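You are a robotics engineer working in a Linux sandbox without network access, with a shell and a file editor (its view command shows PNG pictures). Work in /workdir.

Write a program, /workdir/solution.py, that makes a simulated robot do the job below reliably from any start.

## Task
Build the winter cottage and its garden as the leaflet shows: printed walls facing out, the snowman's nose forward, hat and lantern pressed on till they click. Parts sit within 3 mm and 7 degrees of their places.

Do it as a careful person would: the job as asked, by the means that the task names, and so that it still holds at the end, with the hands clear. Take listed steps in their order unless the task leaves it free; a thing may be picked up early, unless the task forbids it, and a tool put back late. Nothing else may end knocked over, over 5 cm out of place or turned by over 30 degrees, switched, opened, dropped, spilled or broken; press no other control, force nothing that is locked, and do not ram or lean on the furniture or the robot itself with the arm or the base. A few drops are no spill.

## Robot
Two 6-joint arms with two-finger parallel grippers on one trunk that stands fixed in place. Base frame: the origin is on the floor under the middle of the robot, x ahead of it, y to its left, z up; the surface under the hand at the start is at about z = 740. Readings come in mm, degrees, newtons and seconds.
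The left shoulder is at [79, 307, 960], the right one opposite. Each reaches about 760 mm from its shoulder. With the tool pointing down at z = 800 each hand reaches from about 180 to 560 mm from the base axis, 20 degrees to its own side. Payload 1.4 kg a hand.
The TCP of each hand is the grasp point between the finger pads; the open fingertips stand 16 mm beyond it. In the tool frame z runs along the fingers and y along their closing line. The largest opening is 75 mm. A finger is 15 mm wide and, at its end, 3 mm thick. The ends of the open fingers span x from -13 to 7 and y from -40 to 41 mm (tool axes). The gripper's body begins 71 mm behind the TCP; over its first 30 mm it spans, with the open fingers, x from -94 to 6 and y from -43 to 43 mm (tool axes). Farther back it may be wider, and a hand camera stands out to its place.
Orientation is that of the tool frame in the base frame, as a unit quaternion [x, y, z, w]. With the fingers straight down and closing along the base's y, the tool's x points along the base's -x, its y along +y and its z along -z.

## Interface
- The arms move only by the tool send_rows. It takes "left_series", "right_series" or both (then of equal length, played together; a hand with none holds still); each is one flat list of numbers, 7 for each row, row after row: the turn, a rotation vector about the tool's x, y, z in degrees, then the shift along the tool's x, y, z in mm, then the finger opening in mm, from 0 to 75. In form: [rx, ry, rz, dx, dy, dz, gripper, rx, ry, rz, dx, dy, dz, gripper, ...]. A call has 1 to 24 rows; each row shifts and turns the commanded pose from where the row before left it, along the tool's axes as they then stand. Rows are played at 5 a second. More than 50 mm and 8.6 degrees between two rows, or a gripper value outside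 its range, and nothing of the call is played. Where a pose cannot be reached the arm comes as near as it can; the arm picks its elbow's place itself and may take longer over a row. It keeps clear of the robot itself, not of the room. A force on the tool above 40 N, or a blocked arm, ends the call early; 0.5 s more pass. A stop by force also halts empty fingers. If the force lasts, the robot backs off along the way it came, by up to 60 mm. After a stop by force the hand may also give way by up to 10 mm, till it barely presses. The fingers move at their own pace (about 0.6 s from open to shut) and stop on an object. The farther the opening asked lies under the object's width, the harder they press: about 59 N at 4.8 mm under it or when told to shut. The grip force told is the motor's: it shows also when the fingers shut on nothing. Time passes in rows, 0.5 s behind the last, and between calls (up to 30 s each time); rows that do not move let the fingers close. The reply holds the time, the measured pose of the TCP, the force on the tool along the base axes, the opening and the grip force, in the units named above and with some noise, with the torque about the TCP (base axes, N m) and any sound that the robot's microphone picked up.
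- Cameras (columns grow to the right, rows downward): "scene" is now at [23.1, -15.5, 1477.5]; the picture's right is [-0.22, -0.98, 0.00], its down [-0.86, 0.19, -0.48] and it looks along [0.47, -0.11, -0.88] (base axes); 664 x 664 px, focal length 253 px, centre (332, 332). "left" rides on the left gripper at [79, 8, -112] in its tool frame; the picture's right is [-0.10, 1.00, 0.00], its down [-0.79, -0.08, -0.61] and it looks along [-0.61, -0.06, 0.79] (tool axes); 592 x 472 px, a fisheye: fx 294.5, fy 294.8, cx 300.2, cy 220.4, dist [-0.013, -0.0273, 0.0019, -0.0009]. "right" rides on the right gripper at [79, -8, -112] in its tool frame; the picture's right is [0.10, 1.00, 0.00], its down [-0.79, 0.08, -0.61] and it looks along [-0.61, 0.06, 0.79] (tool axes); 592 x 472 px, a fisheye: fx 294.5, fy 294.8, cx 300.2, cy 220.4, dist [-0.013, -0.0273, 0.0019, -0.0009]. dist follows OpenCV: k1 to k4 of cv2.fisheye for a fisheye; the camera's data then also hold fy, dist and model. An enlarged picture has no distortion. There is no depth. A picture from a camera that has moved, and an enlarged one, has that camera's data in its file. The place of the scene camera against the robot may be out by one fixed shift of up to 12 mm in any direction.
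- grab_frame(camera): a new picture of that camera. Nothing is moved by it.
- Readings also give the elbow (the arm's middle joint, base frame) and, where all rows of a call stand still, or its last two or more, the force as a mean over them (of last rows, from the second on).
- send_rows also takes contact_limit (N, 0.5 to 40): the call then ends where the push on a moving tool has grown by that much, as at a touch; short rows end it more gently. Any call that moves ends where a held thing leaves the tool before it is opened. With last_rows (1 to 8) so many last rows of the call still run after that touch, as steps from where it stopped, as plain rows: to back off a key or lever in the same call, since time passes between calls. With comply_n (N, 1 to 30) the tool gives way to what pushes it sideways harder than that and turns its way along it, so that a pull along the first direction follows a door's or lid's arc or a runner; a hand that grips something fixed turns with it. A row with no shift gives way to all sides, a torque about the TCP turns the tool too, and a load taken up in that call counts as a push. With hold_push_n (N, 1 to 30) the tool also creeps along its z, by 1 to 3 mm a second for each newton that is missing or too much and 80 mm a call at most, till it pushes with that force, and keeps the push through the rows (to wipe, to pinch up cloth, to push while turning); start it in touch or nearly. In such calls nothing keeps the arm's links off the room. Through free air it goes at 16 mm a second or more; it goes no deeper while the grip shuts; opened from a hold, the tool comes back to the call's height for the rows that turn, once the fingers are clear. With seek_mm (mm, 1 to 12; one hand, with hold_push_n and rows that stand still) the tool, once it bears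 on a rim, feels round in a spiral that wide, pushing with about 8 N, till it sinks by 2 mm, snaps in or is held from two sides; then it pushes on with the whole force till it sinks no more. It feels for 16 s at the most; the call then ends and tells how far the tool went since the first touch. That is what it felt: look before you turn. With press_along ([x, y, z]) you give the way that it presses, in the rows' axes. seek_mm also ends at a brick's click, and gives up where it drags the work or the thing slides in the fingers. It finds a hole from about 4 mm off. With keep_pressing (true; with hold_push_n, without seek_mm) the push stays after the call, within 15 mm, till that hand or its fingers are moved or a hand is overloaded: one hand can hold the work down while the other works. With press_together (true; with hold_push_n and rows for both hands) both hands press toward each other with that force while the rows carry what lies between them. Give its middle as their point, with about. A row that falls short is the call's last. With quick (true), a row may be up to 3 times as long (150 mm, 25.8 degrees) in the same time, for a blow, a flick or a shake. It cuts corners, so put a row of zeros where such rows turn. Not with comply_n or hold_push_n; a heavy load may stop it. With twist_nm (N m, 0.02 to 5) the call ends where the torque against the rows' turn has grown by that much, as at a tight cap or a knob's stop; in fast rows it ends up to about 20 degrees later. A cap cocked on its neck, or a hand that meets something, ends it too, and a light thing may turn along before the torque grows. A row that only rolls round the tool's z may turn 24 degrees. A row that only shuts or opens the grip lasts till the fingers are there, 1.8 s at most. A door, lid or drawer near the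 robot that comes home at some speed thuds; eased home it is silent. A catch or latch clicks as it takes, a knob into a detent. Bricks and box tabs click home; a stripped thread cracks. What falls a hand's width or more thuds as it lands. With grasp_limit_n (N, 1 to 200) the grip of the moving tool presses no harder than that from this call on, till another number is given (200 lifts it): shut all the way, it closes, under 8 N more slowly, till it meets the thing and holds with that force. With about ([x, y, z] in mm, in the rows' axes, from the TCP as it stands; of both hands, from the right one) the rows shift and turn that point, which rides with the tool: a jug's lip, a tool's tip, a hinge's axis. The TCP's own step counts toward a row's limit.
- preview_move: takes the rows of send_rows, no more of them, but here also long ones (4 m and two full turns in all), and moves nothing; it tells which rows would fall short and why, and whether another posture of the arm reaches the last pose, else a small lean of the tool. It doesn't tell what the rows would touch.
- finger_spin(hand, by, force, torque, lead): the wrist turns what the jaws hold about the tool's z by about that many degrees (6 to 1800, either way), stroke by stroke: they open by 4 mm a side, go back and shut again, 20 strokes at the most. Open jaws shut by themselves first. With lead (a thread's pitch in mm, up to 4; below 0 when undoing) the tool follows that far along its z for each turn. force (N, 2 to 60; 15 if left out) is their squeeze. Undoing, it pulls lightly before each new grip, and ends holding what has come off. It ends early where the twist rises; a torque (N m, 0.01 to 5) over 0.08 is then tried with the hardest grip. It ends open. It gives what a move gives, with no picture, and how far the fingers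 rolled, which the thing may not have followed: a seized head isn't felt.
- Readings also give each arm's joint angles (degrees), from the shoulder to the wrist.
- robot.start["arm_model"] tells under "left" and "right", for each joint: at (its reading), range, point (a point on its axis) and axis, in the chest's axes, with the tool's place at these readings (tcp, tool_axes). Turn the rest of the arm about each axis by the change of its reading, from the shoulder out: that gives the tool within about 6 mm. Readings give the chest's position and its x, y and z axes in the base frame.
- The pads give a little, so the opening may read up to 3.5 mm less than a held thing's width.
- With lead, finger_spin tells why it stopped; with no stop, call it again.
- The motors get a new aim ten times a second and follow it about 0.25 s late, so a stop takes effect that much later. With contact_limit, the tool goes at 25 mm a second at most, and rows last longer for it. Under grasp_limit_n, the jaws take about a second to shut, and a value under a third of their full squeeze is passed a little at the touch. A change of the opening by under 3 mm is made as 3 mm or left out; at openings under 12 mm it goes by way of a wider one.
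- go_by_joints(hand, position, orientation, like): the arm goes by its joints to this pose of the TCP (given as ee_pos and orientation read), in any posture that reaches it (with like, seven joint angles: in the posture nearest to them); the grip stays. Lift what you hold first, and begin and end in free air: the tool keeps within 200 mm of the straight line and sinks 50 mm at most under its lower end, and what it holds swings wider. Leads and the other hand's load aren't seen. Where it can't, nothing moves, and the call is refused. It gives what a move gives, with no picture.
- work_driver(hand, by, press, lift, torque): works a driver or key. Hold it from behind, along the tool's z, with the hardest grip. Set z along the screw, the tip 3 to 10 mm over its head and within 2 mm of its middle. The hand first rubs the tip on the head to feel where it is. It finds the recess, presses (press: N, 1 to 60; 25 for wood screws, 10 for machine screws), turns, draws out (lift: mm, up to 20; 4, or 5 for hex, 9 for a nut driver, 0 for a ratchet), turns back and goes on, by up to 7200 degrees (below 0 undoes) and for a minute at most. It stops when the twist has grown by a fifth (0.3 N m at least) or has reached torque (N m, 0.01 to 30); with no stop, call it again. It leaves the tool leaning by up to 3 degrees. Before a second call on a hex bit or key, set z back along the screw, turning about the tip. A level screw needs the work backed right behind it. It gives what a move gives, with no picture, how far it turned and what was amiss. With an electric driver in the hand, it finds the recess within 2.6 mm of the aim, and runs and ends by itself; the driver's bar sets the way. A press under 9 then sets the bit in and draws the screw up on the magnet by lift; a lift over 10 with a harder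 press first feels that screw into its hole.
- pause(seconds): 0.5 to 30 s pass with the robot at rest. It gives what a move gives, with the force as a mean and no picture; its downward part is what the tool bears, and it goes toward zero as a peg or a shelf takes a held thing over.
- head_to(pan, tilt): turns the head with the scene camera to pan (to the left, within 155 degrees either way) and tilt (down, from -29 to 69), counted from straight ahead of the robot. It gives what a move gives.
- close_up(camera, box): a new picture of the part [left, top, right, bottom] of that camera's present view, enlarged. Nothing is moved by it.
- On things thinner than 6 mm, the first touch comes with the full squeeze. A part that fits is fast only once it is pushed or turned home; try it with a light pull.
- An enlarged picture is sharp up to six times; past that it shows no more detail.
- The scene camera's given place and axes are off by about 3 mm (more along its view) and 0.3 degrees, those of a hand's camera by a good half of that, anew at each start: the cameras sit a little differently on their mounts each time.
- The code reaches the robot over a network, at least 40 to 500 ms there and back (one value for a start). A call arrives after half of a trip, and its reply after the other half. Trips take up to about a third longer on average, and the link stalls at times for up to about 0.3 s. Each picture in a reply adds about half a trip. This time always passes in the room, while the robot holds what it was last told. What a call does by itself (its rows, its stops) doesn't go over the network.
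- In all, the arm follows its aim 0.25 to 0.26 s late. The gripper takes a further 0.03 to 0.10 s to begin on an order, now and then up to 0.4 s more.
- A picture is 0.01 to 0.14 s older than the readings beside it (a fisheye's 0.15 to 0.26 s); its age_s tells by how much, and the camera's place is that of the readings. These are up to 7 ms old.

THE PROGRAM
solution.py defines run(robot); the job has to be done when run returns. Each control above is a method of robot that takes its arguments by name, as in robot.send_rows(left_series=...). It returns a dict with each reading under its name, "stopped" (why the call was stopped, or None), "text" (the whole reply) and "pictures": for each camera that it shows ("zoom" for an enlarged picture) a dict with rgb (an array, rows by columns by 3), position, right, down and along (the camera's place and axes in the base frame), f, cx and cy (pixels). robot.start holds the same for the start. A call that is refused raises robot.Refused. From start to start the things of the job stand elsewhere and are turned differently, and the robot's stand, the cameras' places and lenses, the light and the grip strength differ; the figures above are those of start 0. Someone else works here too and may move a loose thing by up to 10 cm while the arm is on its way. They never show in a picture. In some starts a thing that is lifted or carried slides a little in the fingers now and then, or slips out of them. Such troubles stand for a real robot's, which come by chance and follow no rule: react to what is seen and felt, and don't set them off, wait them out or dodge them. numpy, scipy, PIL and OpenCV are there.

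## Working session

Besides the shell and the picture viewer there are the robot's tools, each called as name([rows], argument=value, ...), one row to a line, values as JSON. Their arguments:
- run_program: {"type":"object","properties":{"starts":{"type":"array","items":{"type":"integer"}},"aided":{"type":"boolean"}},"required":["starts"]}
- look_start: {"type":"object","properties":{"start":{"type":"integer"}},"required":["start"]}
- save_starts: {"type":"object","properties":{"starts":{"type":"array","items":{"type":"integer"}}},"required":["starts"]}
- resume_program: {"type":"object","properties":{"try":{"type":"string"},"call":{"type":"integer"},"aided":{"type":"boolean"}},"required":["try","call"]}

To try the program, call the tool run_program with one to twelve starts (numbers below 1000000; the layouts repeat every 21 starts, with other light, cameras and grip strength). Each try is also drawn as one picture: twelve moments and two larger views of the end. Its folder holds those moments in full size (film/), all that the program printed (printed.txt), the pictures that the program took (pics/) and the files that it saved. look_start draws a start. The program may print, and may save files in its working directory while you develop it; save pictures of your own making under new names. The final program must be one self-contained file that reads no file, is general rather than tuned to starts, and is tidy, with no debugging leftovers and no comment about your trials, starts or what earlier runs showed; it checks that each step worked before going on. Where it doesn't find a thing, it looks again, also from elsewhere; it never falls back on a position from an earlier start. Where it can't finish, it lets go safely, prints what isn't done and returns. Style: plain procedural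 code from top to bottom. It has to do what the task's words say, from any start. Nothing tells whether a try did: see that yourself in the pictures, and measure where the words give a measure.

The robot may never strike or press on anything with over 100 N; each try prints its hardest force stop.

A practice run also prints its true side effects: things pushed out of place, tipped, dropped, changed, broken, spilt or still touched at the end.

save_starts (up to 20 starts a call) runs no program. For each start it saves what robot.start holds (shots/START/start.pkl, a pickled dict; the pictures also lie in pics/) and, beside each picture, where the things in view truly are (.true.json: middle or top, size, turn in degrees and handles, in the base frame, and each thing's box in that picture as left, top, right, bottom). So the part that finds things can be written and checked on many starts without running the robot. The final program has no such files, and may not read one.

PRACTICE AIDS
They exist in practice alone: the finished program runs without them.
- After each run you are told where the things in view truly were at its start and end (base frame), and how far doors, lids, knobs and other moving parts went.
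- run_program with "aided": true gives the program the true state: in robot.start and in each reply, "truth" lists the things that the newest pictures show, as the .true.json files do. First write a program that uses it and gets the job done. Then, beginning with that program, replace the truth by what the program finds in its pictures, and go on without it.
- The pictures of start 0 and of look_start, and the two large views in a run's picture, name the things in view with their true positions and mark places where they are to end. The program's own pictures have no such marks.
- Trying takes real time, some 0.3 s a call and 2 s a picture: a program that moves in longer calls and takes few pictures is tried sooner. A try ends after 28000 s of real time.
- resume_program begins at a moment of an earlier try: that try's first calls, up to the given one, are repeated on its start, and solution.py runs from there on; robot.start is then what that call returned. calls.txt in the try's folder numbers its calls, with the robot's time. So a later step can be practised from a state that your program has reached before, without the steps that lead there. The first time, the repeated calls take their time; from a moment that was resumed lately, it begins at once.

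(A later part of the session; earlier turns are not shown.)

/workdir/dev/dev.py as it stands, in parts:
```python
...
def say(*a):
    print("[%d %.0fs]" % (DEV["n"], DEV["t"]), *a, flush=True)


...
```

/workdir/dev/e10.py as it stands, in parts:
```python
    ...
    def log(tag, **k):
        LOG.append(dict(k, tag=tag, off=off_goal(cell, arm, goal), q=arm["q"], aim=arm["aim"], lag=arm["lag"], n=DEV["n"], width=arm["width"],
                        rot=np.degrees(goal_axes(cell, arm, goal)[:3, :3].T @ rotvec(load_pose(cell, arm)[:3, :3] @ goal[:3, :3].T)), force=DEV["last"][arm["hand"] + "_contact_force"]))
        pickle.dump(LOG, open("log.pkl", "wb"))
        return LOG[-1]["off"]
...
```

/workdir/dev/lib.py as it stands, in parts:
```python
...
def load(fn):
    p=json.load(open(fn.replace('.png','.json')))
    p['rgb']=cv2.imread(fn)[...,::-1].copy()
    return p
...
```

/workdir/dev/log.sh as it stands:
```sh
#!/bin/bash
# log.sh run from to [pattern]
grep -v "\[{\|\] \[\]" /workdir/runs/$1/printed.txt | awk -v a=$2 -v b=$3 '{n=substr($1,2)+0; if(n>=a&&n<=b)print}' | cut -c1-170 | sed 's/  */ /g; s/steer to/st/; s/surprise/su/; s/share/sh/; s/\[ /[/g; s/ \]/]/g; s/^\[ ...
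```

run_program(starts=[9,13,16,8,11,15])

```text
start 9: the program ran to its end; ended at 461 s after 241 calls; force stops 0; side effects: cot back is still touched; picture: runs/015_start9/film.png
truly, at the start (base frame, mm): snowy garden base middle [490.0, -67.0, 749.0], turned -89.0 degrees; door gable middle [517.0, 263.0, 800.0], turned -87.0 degrees; window gable middle [557.0, 265.0, 800.0], turned -87.0 degrees; side wall middle [437.0, 258.0, 780.0], turned -87.0 degrees; side wall middle [477.0, 260.0, 780.0], turned -87.0 degrees; picket fence middle [443.0, 154.0, 767.0], turned -87.0 degrees; picket fence middle [483.0, 157.0, 767.0], turned -87.0 degrees; picket fence middle [523.0, 159.0, 767.0], turned -87.0 degrees; picket fence middle [563.0, 161.0, 767.0], turned -87.0 degrees; cottage roof middle [312.0, 247.0, 778.0], turned 22.0 degrees; battery tea light middle [313.0, 55.0, 758.0], turned 103.0 degrees; green paper tree middle [347.0, -266.0, 788.0], turned 134.0 degrees; teal paper tree middle [342.0, -185.0, 779.0], turned -93.0 degrees; gold paper tree middle [604.0, -296.0, 770.0], turned -110.0 degrees; snowman body middle [679.0, -373.0, 772.0], turned -16.0 degrees; snowman head middle [318.0, -42.0, 749.0], turned -162.0 degrees
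truly, at the end (base frame, mm): snowy garden base middle [488.0, -66.0, 749.0], turned -88.0 degrees; door gable middle [519.0, 263.0, 800.0], turned -87.0 degrees; window gable middle [452.0, 49.0, 814.0], turned 2.0 degrees; side wall middle [439.0, 259.0, 780.0], turned -87.0 degrees; side wall middle [479.0, 261.0, 780.0], turned -87.0 degrees; picket fence middle [444.0, 155.0, 767.0], turned -87.0 degrees; picket fence middle [484.0, 157.0, 767.0], turned -87.0 degrees; picket fence middle [524.0, 159.0, 767.0], turned -87.0 degrees; picket fence middle [564.0, 161.0, 767.0], turned -87.0 degrees; cottage roof middle [312.0, 247.0, 778.0], turned 22.0 degrees; battery tea light middle [313.0, 55.0, 758.0], turned 103.0 degrees; green paper tree middle [347.0, -266.0, 788.0], turned 134.0 degrees; teal paper tree middle [342.0, -185.0, 779.0], turned -93.0 degrees; gold paper tree middle [604.0, -296.0, 770.0], turned -110.0 degrees; snowman body middle [679.0, -373.0, 772.0], turned -16.0 degrees; snowman head middle [318.0, -42.0, 749.0], turned -162.0 degrees
 0.08 0.91]
[145 275s] fit base               share 0.87 n 835 surprise 0.6 d [-0.7  0.6 -0.9] [0.1 0.1 0. ]
[145 275s] fit held window gable  share 0.87 n 148 col 0.00 surprise 0.1 d [-0.   0.   0.1] [-0.1  0.  -0. ] sd [0.66 0.08 0.91]
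[165 314s] fit base               share 0.85 n 842 surprise 0.6 d [-0.2  0.8 -0.7] [0.1 0.1 0. ]
[165 314s] fit held window gable  share 0.84 n 150 col 0.00 surprise 0.1 d [-0.1 -0.   0.1] [ 0.1 -0.   0. ] sd [0.66 0.08 0.92]
[185 353s] fit base               share 0.87 n 837 surprise 2.0 d [-1.9  0.8 -0.9] [0.  0.2 0.3]
[185 353s] fit held window gable  share 0.86 n 148 col 0.00 surprise 0.1 d [ 0.1 -0.   0.1] [-0.1 -0.1 -0. ] sd [0.65 0.08 0.91]
[205 392s] fit base               share 0.86 n 838 surprise 1.8 d [-1.3  0.6 -0.4] [0.  0.1 0.3]
[205 392s] fit held window gable  share 0.85 n 150 col 0.00 surprise 0.2 d [-0.   0.   0.2] [-0.1 -0.1 -0. ] sd [0.65 0.08 0.91]
[213 404s] fit base               share 0.87 n 832 surprise 1.4 d [-1.1 -0.2 -0.4] [-0.   0.1  0.1]
[213 404s] fit held window gable  share 0.76 n 148 col 0.00 surprise 0.1 d [ 0. -0.  0.] [0.1 0.  0. ] sd [0.64 0.08 0.92]
[215 413s] STOPPED stopped in row 3 (left hand): it sank and bears again, or is held from two sides; the commanded pose is now the measured one
[220 418s] fit base               share 0.88 n 829 surprise 1.1 d [-0.3  0.1 -0.1] [-0.1  0.   0.2]
[220 418s] fit held window gable  share 0.85 n 150 col 0.00 surprise 0.1 d [-0.1  0.   0.1] [-0.1 -0.  -0. ] sd [0.64 0.08 0.92]
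[222 423s] STOPPED stopped in row 3 (left hand): it sank and bears again, or is held from two sides; the commanded pose is now the measured one
[227 427s] fit base               share 0.90 n 839 surprise 0.4 d [ 0.1  0.  -0. ] [-0. -0.  0.]
[227 427s] fit held window gable  share 0.85 n 149 col 0.00 surprise 0.1 d [-0.  -0.   0.1] [ 0.  -0.1 -0. ] sd [0.65 0.08 0.92]
[234 451s] fit base               share 0.86 n 846 surprise 0.4 d [-0.3 -0.1 -0.2] [0. 0. 0.]
[234 451s] fit held window gable  share 0.82 n 147 col 0.00 surprise 0.0 d [-0. -0.  0.] [ 0.   0.1 -0. ] sd [0.65 0.09 0.92]
[236 456s] STOPPED stopped in row 3 (left hand): it sank and bears again, or is held from two sides; the commanded pose is now the measured one
[241 461s] fit base               share 0.86 n 842 surprise 1.9 d [ 0.6  1.5 -0.2] [0.1 0.  0.2]
[241 461s] fit held window gable  share 0.83 n 149 col 0.00 surprise 0.1 d [-0. -0. -0.] [-0.  -0.2 -0. ] sd [0.65 0.09 0.92]

start 13: the program ran to its end; ended at 474 s after 231 calls; force stops 0; side effects: cot front is still touched; picture: runs/015_start13/film.png
truly, at the start (base frame, mm): snowy garden base middle [470.0, -60.0, 749.0], turned -90.0 degrees; door gable middle [518.0, 258.0, 800.0], turned -90.0 degrees; window gable middle [558.0, 258.0, 800.0], turned -90.0 degrees; side wall middle [438.0, 258.0, 780.0], turned -90.0 degrees; side wall middle [478.0, 258.0, 780.0], turned -90.0 degrees; picket fence middle [438.0, 154.0, 767.0], turned -90.0 degrees; picket fence middle [478.0, 154.0, 767.0], turned -90.0 degrees; picket fence middle [518.0, 154.0, 767.0], turned -90.0 degrees; picket fence middle [558.0, 154.0, 767.0], turned -90.0 degrees; cottage roof middle [301.0, 184.0, 778.0], turned -18.0 degrees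; battery tea light middle [330.0, 13.0, 758.0], turned -85.0 degrees; green paper tree middle [594.0, -191.0, 788.0], turned 3.0 degrees; teal paper tree middle [693.0, -326.0, 779.0], turned 136.0 degrees; gold paper tree middle [320.0, -208.0, 770.0], turned 3.0 degrees; snowman body middle [712.0, -447.0, 772.0], turned -165.0 degrees; snowman head middle [358.0, -353.0, 749.0], turned 156.0 degrees
truly, at the end (base frame, mm): snowy garden base middle [470.0, -60.0, 749.0], turned -90.0 degrees; door gable middle [470.0, -61.0, 812.0], turned -90.0 degrees; picket fence middle [438.0, 154.0, 767.0], turned -90.0 degrees; picket fence middle [478.0, 154.0, 767.0], turned -90.0 degrees; picket fence middle [518.0, 154.0, 767.0], turned -90.0 degrees; picket fence middle [558.0, 154.0, 767.0], turned -90.0 degrees; cottage roof middle [301.0, 184.0, 778.0], turned -18.0 degrees; battery tea light middle [330.0, 13.0, 758.0], turned -85.0 degrees; green paper tree middle [594.0, -191.0, 788.0], turned 3.0 degrees; teal paper tree middle [693.0, -326.0, 779.0], turned 136.0 degrees; gold paper tree middle [320.0, -208.0, 770.0], turned 3.0 degrees; snowman body middle [712.0, -447.0, 772.0], turned -165.0 degrees; snowman head middle [358.0, -353.0, 749.0], turned 156.0 degrees; lamp post middle [526.0, -433.0, 775.0], turned 64.0 degrees; gate post middle [435.0, -255.0, 772.0], turned -90.0 degrees; gate post middle [435.0, -315.0, 772.0], turned -90.0 degrees
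urprise 0.1 d [0.  0.1 0.1] [-0. -0. -0.] sd [0.1  0.73 0.79]
[128 248s] fit base               share 0.97 n 795 surprise 1.2 d [0.6 0.8 0.2] [-0.   0.   0.2]
[128 248s] fit held door gable    share 0.75 n 148 col 0.00 surprise 0.1 d [-0.  -0.1  0. ] [ 0.1 -0.1  0. ] sd [0.11 0.75 0.81]
[143 277s] fit base               share 0.95 n 802 surprise 0.6 d [-0.5 -0.6  0.5] [-0.1  0.  -0. ]
[143 277s] fit held door gable    share 0.77 n 148 col 0.00 surprise 0.1 d [0.  0.1 0. ] [-0. -0.  0.] sd [0.1  0.75 0.81]
[161 311s] fit base               share 0.96 n 799 surprise 0.6 d [-0.1 -0.2  0.3] [-0.1  0.  -0. ]
[161 311s] fit held door gable    share 0.77 n 149 col 0.00 surprise 0.9 d [ 0.1  0.9 -0.8] [-0.9  0.1 -0.1] sd [0.1  0.76 0.9 ]
[178 343s] fit base               share 0.95 n 796 surprise 0.4 d [0.  0.2 0. ] [-0.   0.   0.1]
[178 343s] fit held door gable    share 0.78 n 149 col 0.00 surprise 0.3 d [ 0.   0.  -0.3] [-0.3 -0.   0. ] sd [0.1  0.74 0.86]
[195 375s] fit base               share 0.95 n 826 surprise 0.3 d [ 0.2 -0.1  0.3] [-0.  -0.1 -0. ]
[195 375s] fit held door gable    share 0.80 n 151 col 0.00 surprise 0.3 d [-0.   0.  -0.3] [-0.6  0.   0. ] sd [0.1  0.72 0.83]
[203 388s] fit base               share 0.95 n 822 surprise 0.3 d [-0.2 -0.3  0.2] [-0. -0. -0.]
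[203 388s] fit held door gable    share 0.77 n 149 col 0.00 surprise 0.2 d [-0.  -0.2 -0.2] [0.1 0.1 0. ] sd [0.1  0.72 0.84]
[210 412s] fit base               share 0.95 n 804 surprise 0.4 d [0.2 0.1 0.2] [ 0.  -0.   0.1]
[210 412s] fit held door gable    share 0.80 n 149 col 0.00 surprise 0.2 d [-0.  -0.1 -0.1] [ 0.4  0.  -0. ] sd [0.1  0.73 0.83]
[217 437s] fit base               share 0.95 n 801 surprise 0.6 d [-0.3 -0.2  0.1] [-0.   0.  -0.1]
[217 437s] fit held door gable    share 0.78 n 151 col 0.00 surprise 0.7 d [-0.   0.   0.1] [ 1.8 -0.1  0.1] sd [0.09 0.71 0.83]
[224 462s] fit base               share 0.95 n 804 surprise 0.3 d [ 0.2 -0.1  0. ] [-0. -0.  0.]
[224 462s] fit held door gable    share 0.68 n 151 col 0.00 surprise 0.9 d [ 0.2  0.8 -1. ] [ 0.3 -0.  -0.1] sd [0.1  0.75 0.84]
[226 470s] STOPPED stopped in row 3 (left hand): it sank and bears again, or is held from two sides; the commanded pose is now the measured one
[231 474s] fit base               share 0.95 n 802 surprise 0.3 d [-0.1 -0.3 -0.1] [ 0. -0. -0.]
[231 474s] fit held door gable    share 0.76 n 151 col 0.00 surprise 0.4 d [-0.   0.  -0.4] [ 0.1  0.1 -0. ] sd [0.1  0.75 0.84]

start 16: the program ran to its end; ended at 519 s after 237 calls; force stops 0; side effects: cot fence2 is still touched; picture: runs/015_start16/film.png
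truly, at the start (base frame, mm): snowy garden base middle [438.0, 4.0, 749.0], turned -91.0 degrees; door gable middle [522.0, 303.0, 800.0], turned -91.0 degrees; window gable middle [562.0, 302.0, 800.0], turned -91.0 degrees; side wall middle [442.0, 305.0, 780.0], turned -91.0 degrees; side wall middle [482.0, 304.0, 780.0], turned -91.0 degrees; picket fence middle [440.0, 201.0, 767.0], turned -91.0 degrees; picket fence middle [480.0, 200.0, 767.0], turned -91.0 degrees; picket fence middle [520.0, 199.0, 767.0], turned -91.0 degrees; picket fence middle [560.0, 198.0, 767.0], turned -91.0 degrees; cottage roof middle [323.0, 234.0, 778.0], turned -118.0 degrees; battery tea light middle [285.0, -152.0, 758.0], turned -152.0 degrees; green paper tree middle [271.0, -224.0, 788.0], turned -51.0 degrees; teal paper tree middle [550.0, -265.0, 784.0], turned -90.0 degrees; gold paper tree middle [665.0, -260.0, 770.0], turned -63.0 degrees; snowman body middle [331.0, -225.0, 772.0], turned -135.0 degrees; snowman head middle [343.0, -317.0, 749.0], turned 57.0 degrees
truly, at the end (base frame, mm): snowy garden base middle [437.0, 3.0, 749.0], turned -91.0 degrees; door gable middle [522.0, 303.0, 800.0], turned -91.0 degrees; window gable middle [562.0, 302.0, 800.0], turned -91.0 degrees; side wall middle [442.0, 305.0, 780.0], turned -91.0 degrees; side wall middle [482.0, 304.0, 780.0], turned -91.0 degrees; picket fence middle [363.0, -61.0, 788.0], turned -91.0 degrees; cottage roof middle [323.0, 234.0, 778.0], turned -118.0 degrees; battery tea light middle [285.0, -152.0, 758.0], turned -152.0 degrees; green paper tree middle [271.0, -224.0, 788.0], turned -51.0 degrees; teal paper tree middle [550.0, -265.0, 784.0], turned -90.0 degrees; gold paper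 tree middle [665.0, -260.0, 770.0], turned -63.0 degrees; snowman body middle [331.0, -225.0, 772.0], turned -135.0 degrees; snowman head middle [343.0, -317.0, 749.0], turned 57.0 degrees; lamp post middle [480.0, -395.0, 775.0], turned 72.0 degrees; gate post middle [435.0, -205.0, 772.0], turned -90.0 degrees; gate post middle [435.0, -265.0, 772.0], turned -90.0 degrees
              share 0.98 n 377 surprise 1.0 d [0.6 0.2 0.4] [ 0.1 -0.2 -0. ]
[122 245s] fit held fence 3       share 0.70 n 114 col 0.59 surprise 0.5 d [-0.3  0.1  0. ] [ 0.1  0.5 -0.6] sd [0.12 0.37 0.7 ]
[127 252s] fit base               share 0.98 n 373 surprise 0.4 d [-0.1 -0.  -0.2] [0. 0. 0.]
[127 252s] fit held fence 3       share 0.72 n 114 col 0.59 surprise 0.1 d [0.  0.  0.1] [-0. -0.  0.] sd [0.11 0.37 0.69]
[143 285s] fit base               share 0.98 n 371 surprise 0.8 d [-0.8 -1.1  0.2] [-0.  -0.  -0.1]
[143 285s] fit held fence 3       share 0.70 n 114 col 0.59 surprise 0.2 d [0.  0.1 0.1] [-0.3  0.  -0. ] sd [0.11 0.37 0.7 ]
[162 323s] fit base               share 0.84 n 369 surprise 1.5 d [ 0.6 -1.   0.5] [-0.3  0.1  0.2]
[162 323s] fit held fence 3       share 0.67 n 115 col 0.59 surprise 0.2 d [-0.1  0.1  0.2] [-0.1 -0.   0. ] sd [0.11 0.37 0.73]
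[182 364s] fit base               share 0.98 n 366 surprise 0.5 d [-0.5 -0.2 -0.2] [-0.   0.1 -0.1]
[182 364s] fit held fence 3       share 0.73 n 114 col 0.59 surprise 0.1 d [-0.   0.   0.1] [ 0.  0. -0.] sd [0.11 0.36 0.7 ]
[201 403s] fit base               share 0.98 n 370 surprise 0.4 d [-0.2  0.1 -0. ] [-0.   0.  -0.1]
[201 403s] fit held fence 3       share 0.70 n 115 col 0.60 surprise 0.3 d [ 0.1 -0.  -0.1] [ 0.1 -0.3  0.2] sd [0.11 0.37 0.7 ]
[209 416s] fit base               share 0.98 n 372 surprise 1.1 d [-1.2  0.1 -0.3] [ 0.   0.1 -0.2]
[209 416s] fit held fence 3       share 0.76 n 115 col 0.60 surprise 0.2 d [ 0.1 -0.1 -0.1] [ 0.1 -0.2  0.2] sd [0.11 0.36 0.68]
[216 442s] fit base               share 0.98 n 387 surprise 0.5 d [-0.1 -0.1  0.3] [-0. -0. -0.]
[216 442s] fit held fence 3       share 0.65 n 115 col 0.60 surprise 0.3 d [ 0.1  0.  -0. ] [ 0.1 -0.5  0.1] sd [0.12 0.36 0.68]
[223 467s] fit base               share 0.98 n 369 surprise 0.4 d [-0.1  0.2 -0.2] [-0.  0.  0.]
[223 467s] fit held fence 3       share 0.73 n 114 col 0.59 surprise 0.8 d [-0.3  0.   0.1] [ 0.4  1.  -0.5] sd [0.12 0.38 0.7 ]
[230 492s] fit base               share 0.98 n 370 surprise 1.9 d [ 1.9  1.4 -0.2] [ 0.1 -0.1  0.2]
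[230 492s] fit held fence 3       share 0.68 n 114 col 0.59 surprise 0.1 d [-0.  -0.1 -0. ] [ 0.1 -0.   0. ] sd [0.12 0.38 0.71]
[237 518s] fit base               share 0.98 n 382 surprise 1.7 d [-1.4 -1.1  0.4] [-0.   0.  -0.2]
[237 518s] fit held fence 3       share 0.67 n 114 col 0.59 surprise 0.3 d [0.1 0.2 0.3] [-0.4  0.   0.1] sd [0.11 0.32 0.57]

start 8: the program ran to its end; ended at 481 s after 238 calls; force stops 0; side effects: cot fence0 is still touched; picture: runs/015_start8/film.png
truly, at the start (base frame, mm): snowy garden base middle [453.0, -69.0, 749.0], turned -98.0 degrees; door gable middle [502.0, 267.0, 800.0], turned -92.0 degrees; window gable middle [542.0, 265.0, 800.0], turned -92.0 degrees; side wall middle [422.0, 269.0, 780.0], turned -92.0 degrees; side wall middle [462.0, 268.0, 780.0], turned -92.0 degrees; picket fence middle [419.0, 165.0, 767.0], turned -92.0 degrees; picket fence middle [459.0, 164.0, 767.0], turned -92.0 degrees; picket fence middle [499.0, 163.0, 767.0], turned -92.0 degrees; picket fence middle [539.0, 161.0, 767.0], turned -92.0 degrees; cottage roof middle [269.0, 182.0, 778.0], turned -98.0 degrees; battery tea light middle [280.0, -51.0, 758.0], turned 91.0 degrees; green paper tree middle [500.0, -257.0, 793.0], turned -91.0 degrees; teal paper tree middle [280.0, -379.0, 779.0], turned 113.0 degrees; gold paper tree middle [604.0, -338.0, 770.0], turned -33.0 degrees; snowman body middle [561.0, -467.0, 772.0], turned -115.0 degrees; snowman head middle [241.0, -258.0, 749.0], turned -7.0 degrees
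truly, at the end (base frame, mm): snowy garden base middle [414.0, -35.0, 749.0], turned -97.0 degrees; door gable middle [501.0, 266.0, 800.0], turned -92.0 degrees; window gable middle [541.0, 265.0, 800.0], turned -92.0 degrees; side wall middle [421.0, 269.0, 780.0], turned -92.0 degrees; side wall middle [461.0, 268.0, 780.0], turned -92.0 degrees; picket fence middle [378.0, -153.0, 790.0], turned 167.0 degrees; picket fence middle [457.0, 164.0, 767.0], turned -92.0 degrees; picket fence middle [497.0, 162.0, 767.0], turned -92.0 degrees; picket fence middle [537.0, 161.0, 767.0], turned -92.0 degrees; cottage roof middle [269.0, 182.0, 778.0], turned -98.0 degrees; battery tea light middle [280.0, -51.0, 758.0], turned 91.0 degrees; green paper tree middle [500.0, -257.0, 793.0], turned -91.0 degrees; teal paper tree middle [280.0, -379.0, 779.0], turned 113.0 degrees; gold paper tree middle [604.0, -338.0, 770.0], turned -33.0 degrees; snowman body middle [561.0, -467.0, 772.0], turned -115.0 degrees; snowman head middle [241.0, -258.0, 749.0], turned -7.0 degrees
urprise 1.3 d [-1.1  0.5 -0.3] [0.9 2.3 0. ] sd [0.68 0.14 0.86]
[126 231s] fit base               share 0.89 n 580 surprise 0.5 d [-0.1 -0.4  0. ] [-0.  0. -0.]
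[126 231s] fit held fence 1       share 0.49 n 111 col 0.62 surprise 1.6 d [-0.4 -0.7 -0.4] [ 1.1 -0.6 -1.9] sd [0.97 0.17 0.81]
[142 260s] fit base               share 0.89 n 568 surprise 2.5 d [-2.   0.1 -0.1] [ 0.1  0.  -0.1]
[142 260s] fit held fence 1       share 0.46 n 112 col 0.47 surprise 2.1 d [-0.4  0.4 -0.3] [-2.6  0.5  1.4] sd [0.76 0.15 0.81]
[162 298s] fit base               share 0.89 n 571 surprise 1.4 d [-0.7 -0.3  0.1] [ 0.   0.  -0.2]
[162 298s] fit held fence 1       share 0.63 n 114 col 0.43 surprise 2.3 d [1.1 1.8 1.6] [0.  2.8 1.3] sd [0.98 0.13 0.69]
[182 335s] fit base               share 0.89 n 594 surprise 0.9 d [-0.3 -0.6 -0. ] [-0.   0.  -0.2]
[182 335s] fit held fence 1       share 0.66 n 111 col 0.43 surprise 0.7 d [-0.3  0.4 -0.4] [-0.6 -0.8  0.6] sd [1.04 0.15 0.82]
[202 373s] fit base               share 0.88 n 544 surprise 0.5 d [-0.1 -0.2  0. ] [ 0.  -0.  -0.1]
[202 373s] fit held fence 1       share 0.72 n 114 col 0.53 surprise 1.8 d [-1.7  0.3 -1.5] [-0.9 -1.6  0.4] sd [0.55 0.12 0.67]
[210 385s] fit base               share 0.63 n 555 surprise 1.3 d [-0.1  0.  -0.4] [-0.2  0.  -0.1]
[210 385s] fit held fence 1       share 0.69 n 114 col 0.54 surprise 0.4 d [ 0.1 -0.   0.1] [-0.5  0.1  0.3] sd [0.62 0.13 0.72]
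[217 409s] fit base               share 0.90 n 561 surprise 0.4 d [-0.  -0.1 -0. ] [ 0.   0.  -0.1]
[217 409s] fit held fence 1       share 0.67 n 114 col 0.53 surprise 0.3 d [0.1 0.2 0. ] [ 0.3 -0.2  0.2] sd [0.71 0.12 0.78]
[224 433s] fit base               share 0.92 n 544 surprise 0.4 d [-0.2 -0.   0.1] [ 0.  0. -0.]
[224 433s] fit held fence 1       share 0.44 n 113 col 0.47 surprise 2.4 d [ 0.5  3.4 -0. ] [-0.3 -0.3  0.9] sd [0.84 0.18 0.86]
[224 433s] fit held fence 1       share 0.77 n 106 col 0.62 surprise 2.1 d [-1.   1.  -0.8] [ 6.8 16.1  0.3] sd [0.65 0.1  0.8 ]
[231 457s] fit base               share 0.85 n 519 surprise 1.7 d [-0.2 -0.2  0.1] [ 0.  -0.1 -0.3]
[231 457s] fit held fence 1       share 0.60 n 121 col 0.61 surprise 2.3 d [-0.3  0.2 -1. ] [-3.2 -2.3  0.6] sd [1.01 0.15 0.82]
[238 481s] fit base               share 0.86 n 524 surprise 2.6 d [-0.7  0.7 -0.4] [ 0.1 -0.  -0.3]
[238 481s] fit held fence 1       share 0.52 n 122 col 0.59 surprise 1.1 d [-0.1 -0.  -0.3] [-1.6 -0.9 -0.1] sd [1.06 0.18 0.76]

start 11: the program ran to its end; ended at 497 s after 232 calls; force stops 0; side effects: cot left is still touched; picture: runs/015_start11/film.png
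truly, at the start (base frame, mm): snowy garden base middle [499.0, -114.0, 749.0], turned -85.0 degrees; door gable middle [541.0, 226.0, 800.0], turned -89.0 degrees; window gable middle [581.0, 226.0, 800.0], turned -89.0 degrees; side wall middle [461.0, 225.0, 780.0], turned -89.0 degrees; side wall middle [501.0, 225.0, 780.0], turned -89.0 degrees; picket fence middle [462.0, 121.0, 767.0], turned -89.0 degrees; picket fence middle [502.0, 121.0, 767.0], turned -89.0 degrees; picket fence middle [542.0, 122.0, 767.0], turned -89.0 degrees; picket fence middle [582.0, 122.0, 767.0], turned -89.0 degrees; cottage roof middle [357.0, 184.0, 778.0], turned -54.0 degrees; battery tea light middle [356.0, -203.0, 758.0], turned -56.0 degrees; green paper tree middle [603.0, -487.0, 788.0], turned 81.0 degrees; teal paper tree middle [261.0, -239.0, 779.0], turned 88.0 degrees; gold paper tree middle [492.0, -512.0, 770.0], turned 159.0 degrees; snowman body middle [623.0, -321.0, 772.0], turned 96.0 degrees; snowman head middle [362.0, -365.0, 749.0], turned 28.0 degrees
truly, at the end (base frame, mm): snowy garden base middle [499.0, -114.0, 749.0], turned -85.0 degrees; door gable middle [541.0, 226.0, 800.0], turned -89.0 degrees; window gable middle [581.0, 226.0, 800.0], turned -89.0 degrees; side wall middle [457.0, -1.0, 800.0], turned 6.0 degrees; side wall middle [501.0, 225.0, 780.0], turned -89.0 degrees; picket fence middle [462.0, 121.0, 767.0], turned -89.0 degrees; picket fence middle [502.0, 121.0, 767.0], turned -89.0 degrees; picket fence middle [542.0, 122.0, 767.0], turned -89.0 degrees; picket fence middle [582.0, 122.0, 767.0], turned -89.0 degrees; cottage roof middle [357.0, 184.0, 778.0], turned -54.0 degrees; battery tea light middle [356.0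, -203.0, 758.0], turned -56.0 degrees; green paper tree middle [603.0, -487.0, 788.0], turned 81.0 degrees; teal paper tree middle [261.0, -239.0, 779.0], turned 88.0 degrees; gold paper tree middle [492.0, -512.0, 770.0], turned 159.0 degrees; snowman body middle [623.0, -321.0, 772.0], turned 96.0 degrees; snowman head middle [362.0, -365.0, 749.0], turned 28.0 degrees
e 0.6 d [ 0.2  0.2 -0.1] [-0.  -0.   0.1]
[127 262s] fit held side wall 1   share 0.82 n 120 col 0.00 surprise 0.0 d [ 0.  0. -0.] [-0.  0. -0.] sd [0.58 0.07 0.92]
[141 289s] fit base               share 0.96 n 642 surprise 0.7 d [-0.4 -0.3 -0. ] [ 0.1 -0.   0. ]
[141 289s] fit held side wall 1   share 0.83 n 120 col 0.00 surprise 0.2 d [0.  0.1 0. ] [0.1 0.2 0.2] sd [0.58 0.08 0.93]
[159 327s] fit base               share 0.97 n 694 surprise 0.5 d [-0.5  0.2 -0.1] [0.  0.1 0. ]
[159 327s] fit held side wall 1   share 0.82 n 120 col 0.00 surprise 0.2 d [ 0.1 -0.1 -0.1] [-0.1  0.1 -0.2] sd [0.58 0.07 0.91]
[178 366s] fit base               share 0.97 n 657 surprise 0.8 d [-0.3  0.5 -0.2] [-0.   0.1  0.2]
[178 366s] fit held side wall 1   share 0.84 n 120 col 0.00 surprise 0.0 d [ 0.1 -0.   0. ] [-0.  0.  0.] sd [0.58 0.07 0.91]
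[196 403s] fit base               share 0.97 n 678 surprise 1.5 d [-0.9 -0.2 -0.5] [0.  0.1 0.2]
[196 403s] fit held side wall 1   share 0.85 n 120 col 0.00 surprise 0.1 d [0.1 0.  0. ] [-0.  0.  0.] sd [0.58 0.07 0.92]
[204 418s] fit base               share 0.96 n 655 surprise 0.9 d [-0.1  0.3  0. ] [-0.   0.   0.2]
[204 418s] fit held side wall 1   share 0.84 n 120 col 0.00 surprise 0.0 d [ 0.  0. -0.] [0. 0. 0.] sd [0.59 0.07 0.91]
[211 445s] fit base               share 0.97 n 645 surprise 0.7 d [0.1 0.  0.1] [ 0.  -0.   0.1]
[211 445s] fit held side wall 1   share 0.79 n 120 col 0.00 surprise 0.2 d [-0.  -0.1  0.1] [-0.1  0.3 -0. ] sd [0.58 0.07 0.92]
[218 471s] fit base               share 0.97 n 635 surprise 0.5 d [0.1 0.3 0. ] [ 0.1 -0.   0. ]
[218 471s] fit held side wall 1   share 0.81 n 120 col 0.00 surprise 1.3 d [ 0.  -0.   0.3] [-0.3  3.2  0. ] sd [0.58 0.07 0.92]
[220 478s] STOPPED stopped in row 3 (left hand): it sank and bears again, or is held from two sides; the commanded pose is now the measured one
[225 483s] fit base               share 0.96 n 651 surprise 0.4 d [-0.3 -0.2 -0.1] [ 0.   0.  -0.1]
[225 483s] fit held side wall 1   share 0.82 n 120 col 0.00 surprise 0.1 d [-0.  -0.   0.1] [-0.  0. -0.] sd [0.64 0.07 0.88]
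[227 491s] STOPPED stopped in row 3 (left hand): it sank and bears again, or is held from two sides; the commanded pose is now the measured one
[232 496s] fit base               share 0.96 n 680 surprise 1.0 d [ 0.6  0.4 -0.1] [ 0. -0. -0.]
[232 496s] fit held side wall 1   share 0.82 n 120 col 0.00 surprise 0.1 d [0.1 0.  0.1] [ 0.   0.1 -0. ] sd [0.64 0.07 0.87]

start 15: the program ran to its end; ended at 481 s after 238 calls; force stops 0; side effects: cot fence1 is still touched; picture: runs/015_start15/film.png
truly, at the start (base frame, mm): snowy garden base middle [489.0, -45.0, 749.0], turned -92.0 degrees; door gable middle [511.0, 255.0, 800.0], turned -88.0 degrees; window gable middle [551.0, 256.0, 800.0], turned -88.0 degrees; side wall middle [431.0, 253.0, 780.0], turned -88.0 degrees; side wall middle [471.0, 254.0, 780.0], turned -88.0 degrees; picket fence middle [434.0, 149.0, 767.0], turned -88.0 degrees; picket fence middle [474.0, 150.0, 767.0], turned -88.0 degrees; picket fence middle [514.0, 151.0, 767.0], turned -88.0 degrees; picket fence middle [554.0, 152.0, 767.0], turned -88.0 degrees; cottage roof middle [332.0, 194.0, 778.0], turned -66.0 degrees; battery tea light middle [296.0, -11.0, 758.0], turned 107.0 degrees; green paper tree middle [346.0, -323.0, 788.0], turned 42.0 degrees; teal paper tree middle [360.0, -245.0, 779.0], turned -71.0 degrees; gold paper tree middle [563.0, -472.0, 770.0], turned 128.0 degrees; snowman body middle [675.0, -349.0, 772.0], turned 51.0 degrees; snowman head middle [267.0, 49.0, 749.0], turned 136.0 degrees
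truly, at the end (base frame, mm): snowy garden base middle [488.0, -45.0, 749.0], turned -92.0 degrees; door gable middle [511.0, 255.0, 800.0], turned -88.0 degrees; window gable middle [551.0, 256.0, 800.0], turned -88.0 degrees; side wall middle [431.0, 253.0, 780.0], turned -88.0 degrees; side wall middle [471.0, 254.0, 780.0], turned -88.0 degrees; picket fence middle [434.0, 149.0, 767.0], turned -88.0 degrees; picket fence middle [458.0, 73.0, 782.0], turned -2.0 degrees; picket fence middle [514.0, 151.0, 767.0], turned -88.0 degrees; picket fence middle [554.0, 152.0, 767.0], turned -88.0 degrees; cottage roof middle [332.0, 194.0, 778.0], turned -66.0 degrees; battery tea light middle [296.0, -11.0, 758.0], turned 107.0 degrees; green paper tree middle [346.0, -323.0, 788.0], turned 42.0 degrees; teal paper tree middle [360.0, -245.0, 779.0], turned -71.0 degrees; gold paper tree middle [563.0, -472.0, 770.0], turned 128.0 degrees; snowman body middle [675.0, -349.0, 772.0], turned 51.0 degrees; snowman head middle [267.0, 49.0, 749.0], turned 136.0 degrees
0 col 0.06 surprise 0.1 d [ 0.1 -0.   0. ] [ 0. -0.  0.] sd [0.31 0.1  0.58]
[128 241s] fit base               share 0.96 n 576 surprise 0.7 d [-0.3 -0.5  0. ] [-0.  0.  0.]
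[128 241s] fit held fence 2       share 0.78 n 120 col 0.10 surprise 0.1 d [ 0.1  0.  -0. ] [ 0.  0. -0.] sd [0.29 0.1  0.53]
[143 268s] fit base               share 0.97 n 576 surprise 0.5 d [-0.5  0.5 -0.4] [0.  0.1 0.1]
[143 268s] fit held fence 2       share 0.78 n 117 col 0.58 surprise 0.3 d [ 0.   0.2 -0.1] [0.2 0.  0.4] sd [0.32 0.1  0.61]
[163 306s] fit base               share 0.96 n 586 surprise 0.4 d [-0.1  0.2 -0.5] [ 0.   0.1 -0. ]
[163 306s] fit held fence 2       share 0.73 n 120 col 0.04 surprise 0.3 d [-0.1 -0.2  0. ] [-0.2 -0.  -0.4] sd [0.31 0.11 0.58]
[183 344s] fit base               share 0.95 n 586 surprise 1.0 d [-0.3  1.1 -0.4] [0.  0.1 0.2]
[183 344s] fit held fence 2       share 0.72 n 120 col 0.05 surprise 0.1 d [-0.   0.   0.1] [ 0. -0.  0.] sd [0.3  0.1  0.54]
[202 379s] fit base               share 0.97 n 575 surprise 0.9 d [-1.   0.3 -0.3] [0.1 0.1 0. ]
[202 379s] fit held fence 2       share 0.83 n 120 col 0.11 surprise 0.5 d [0.1 0.3 0.1] [0.4 0.  0.5] sd [0.3  0.1  0.54]
[210 391s] fit base               share 0.96 n 572 surprise 0.6 d [-0.3  0.4 -0.3] [0.  0.  0.1]
[210 391s] fit held fence 2       share 0.74 n 121 col 0.18 surprise 0.5 d [-0.  -0.3  0.1] [-0.4 -0.  -0.5] sd [0.32 0.1  0.62]
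[212 403s] STOPPED stopped in row 3 (left hand): it sank and bears again, or is held from two sides; the commanded pose is now the measured one
[217 407s] fit base               share 0.95 n 615 surprise 0.7 d [ 0.  -0.6  0.3] [-0. -0.  0.]
[217 407s] fit held fence 2       share 0.72 n 118 col 0.07 surprise 0.1 d [ 0.   0.1 -0. ] [0.2 0.1 0.1] sd [0.34 0.11 0.65]
[224 432s] fit base               share 0.96 n 573 surprise 0.8 d [-0.5 -0.1 -0.8] [-0.   0.1  0. ]
[224 432s] fit held fence 2       share 0.76 n 117 col 0.58 surprise 0.2 d [-0.   0.1  0. ] [0.1 0.  0.2] sd [0.33 0.11 0.63]
[231 456s] fit base               share 0.96 n 583 surprise 0.6 d [0.3 0.4 0.3] [-0.  -0.   0.1]
[231 456s] fit held fence 2       share 0.72 n 119 col 0.07 surprise 0.3 d [-0.  -0.2  0.2] [-0.2 -0.  -0.3] sd [0.29 0.11 0.54]
[238 481s] fit base               share 0.96 n 572 surprise 0.8 d [-0.2 -0.7  0.2] [-0.1 -0.   0.1]
[238 481s] fit held fence 2       share 0.79 n 117 col 0.08 surprise 0.2 d [ 0.1  0.1 -0.2] [ 0.1 -0.   0.2] sd [0.31 0.11 0.56]
```

```bash
cd /workdir; sed -i 's|    print("\[%d %.0fs\]" % (DEV\["n"\], DEV\["t"\]), \*a, flush=True)|    with open("log.txt", "a") as f: print("[%d %.0fs]" % (DEV["n"], DEV["t"]), *a, file=f)|' dev/dev.py; sed -i 's|/printed.txt|/log.txt|' dev/log.sh; cat > /tmp/a10.py <<'E'
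import pickle,numpy as np,subprocess
np.set_printoptions(precision=1,suppress=True,linewidth=200)
for s in (9,13,16,8,11,15):
    L=pickle.load(open(f'/workdir/runs/015_start{s}/log.pkl','rb'))
    print(s,[l for l in open(f'/workdir/runs/015_start{s}/printed.txt') if 'lean' in l][0].strip()[10:], 'L',L[-1]['lag'][:,1].round(2).tolist())
    H=np.array([e['off']-(0,4.5,15) for e in L if e['tag']=='hover']); print('  hover mean',H.mean(0),'sd',H.std(0))
    for m in 'ABC':
        o=''
        for sp in (2,4.5):
            X=np.array([e['off']-(0,4.5,10) for e in L if e['tag']=='land' and e['mode']==m and e['speed']==sp])
            o+=f'  {m}{sp} mean {X.mean(0)} sd {X.std(0,ddof=1)}'
        print(o)
E
python3 /tmp/a10.py
```

```text
9 indow gable base [ 35.  39.  84.  37. 101.  33.] lean 20.0 L [0.3, 1.02, 0.52, 0.55, 0.45, 0.34]
  hover mean [-0.4  1.1 -0.2] sd [1.2 0.9 1.3]
  A2 mean [ 0.5  0.5 -0.4] sd [0.8 0.7 0.1]  A4.5 mean [ 1.7 -0.7 -0.8] sd [0.6 0.4 0.1]
  B2 mean [ 0.7  0.4 -0.7] sd [0.3 0.3 0. ]  B4.5 mean [ 0.5 -0.1 -1. ] sd [0.8 1.1 0.9]
  C2 mean [-0.3  0.4 -0.9] sd [1.7 0.9 0.2]  C4.5 mean [ 1.8 -0.7 -1. ] sd [0.7 0.6 0.2]
13 oor gable base [ 37.  58.  53.  52.  66. -47.] lean 30.0 L [0.24, 1.14, 0.55, 0.51, 0.57, 0.36]
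  hover mean [0.6 0.  1.2] sd [1.2 1.4 2.7]
  A2 mean [-0.8 -0.1 -0.8] sd [0.4 0.9 0.3]  A4.5 mean [-2.4 -0.8 -1. ] sd [0.6 1.  0.2]
  B2 mean [ 1.1  1.6 -0.8] sd [0.6 0.3 0.2]  B4.5 mean [1.2 0.9 1.4] sd [0.8 0.9 1.6]
  C2 mean [0.2 0.5 2.2] sd [1.2 1.  0.2]  C4.5 mean [1.3 2.3 2.3] sd [0.2 1.1 0.2]
16 ence 3 base [ 52.  56.  61.  58.  85. -37.] lean 5.0 L [0.23, 1.02, 0.29, 0.57, 0.32, 0.33]
  hover mean [1.6 1.2 0.9] sd [3.3 2.5 2.7]
  A2 mean [-0.6 -0.7 -1.6] sd [0.4 0.3 0.1]  A4.5 mean [-2.  -0.3 -1.8] sd [1.5 0.7 0.2]
  B2 mean [-3.7 -3.1 -1.8] sd [1.4 1.6 0.1]  B4.5 mean [-1.9 -1.1 -1.7] sd [2.3 1.1 0.3]
  C2 mean [-2.3 -2.2 -1.7] sd [0.4 0.8 0.2]  C4.5 mean [ 3.1  1.2 -1.4] sd [0.9 0.3 0.2]
8 ence 1 base [ 23.  19. 134.  -3. 105.  29.] lean 35.0 L [0.16, 0.73, 0.45, 0.55, 0.42, 0.39]
  hover mean [-0.7 -0.5 -1.2] sd [0.9 0.2 1.3]
  A2 mean [1.1 0.2 0.2] sd [0.5 0.4 0.2]  A4.5 mean [ 2.4  0.9 -0. ] sd [0.7 0.6 0.1]
  B2 mean [1.1 0.1 0.1] sd [0.6 0.7 0.2]  B4.5 mean [ 1.5 -0.   0.2] sd [0.7 0.5 0.2]
  C2 mean [ 0.8  0.4 -0.2] sd [0.5 0.1 0.2]  C4.5 mean [ 1.3  0.6 -0.1] sd [0.4 1.1 0.1]
11 ide wall 1 base [ 37.  54.  60.  55. 100.  43.] lean 15.0 L [0.26, 1.2, 0.48, 0.49, 0.41, 0.45]
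  hover mean [-0.2  1.  -1.1] sd [1.  0.9 1.1]
  A2 mean [-0.4  0.8 -0.4] sd [0.2 0.3 0.2]  A4.5 mean [ 3.   0.8 -0.6] sd [0.9 0.6 0.2]
  B2 mean [ 1.5 -0.4 -0.8] sd [1.6 1.6 0.7]  B4.5 mean [ 1.4 -0.8 -0.6] sd [0.5 0.4 0.1]
  C2 mean [-0.3  0.4 -0.8] sd [0.6 0.2 0.1]  C4.5 mean [ 0.6 -1.   3.6] sd [1.9 1.7 0.2]
15 ence 2 base [30. 51. 71. 50. 95. 31.] lean 5.0 L [0.22, 1.06, 0.44, 0.49, 0.5, 0.37]
  hover mean [-0.2 -0.6  0.4] sd [1.4 0.9 1.6]
  A2 mean [-2.2  0.2 -0.5] sd [0.6 0.9 0.1]  A4.5 mean [ 0.9 -0.4 -0.6] sd [0.7 1.3 0.1]
  B2 mean [-0.7  0.1 -0.5] sd [0.5 1.2 0.2]  B4.5 mean [ 2.3 -1.1 -0.6] sd [0.9 0.4 0.1]
  C2 mean [-0.5  0.4 -0.7] sd [0.2 0.9 0.2]  C4.5 mean [ 1.7 -1.  -1. ] sd [1.2 1.  0.3]
```

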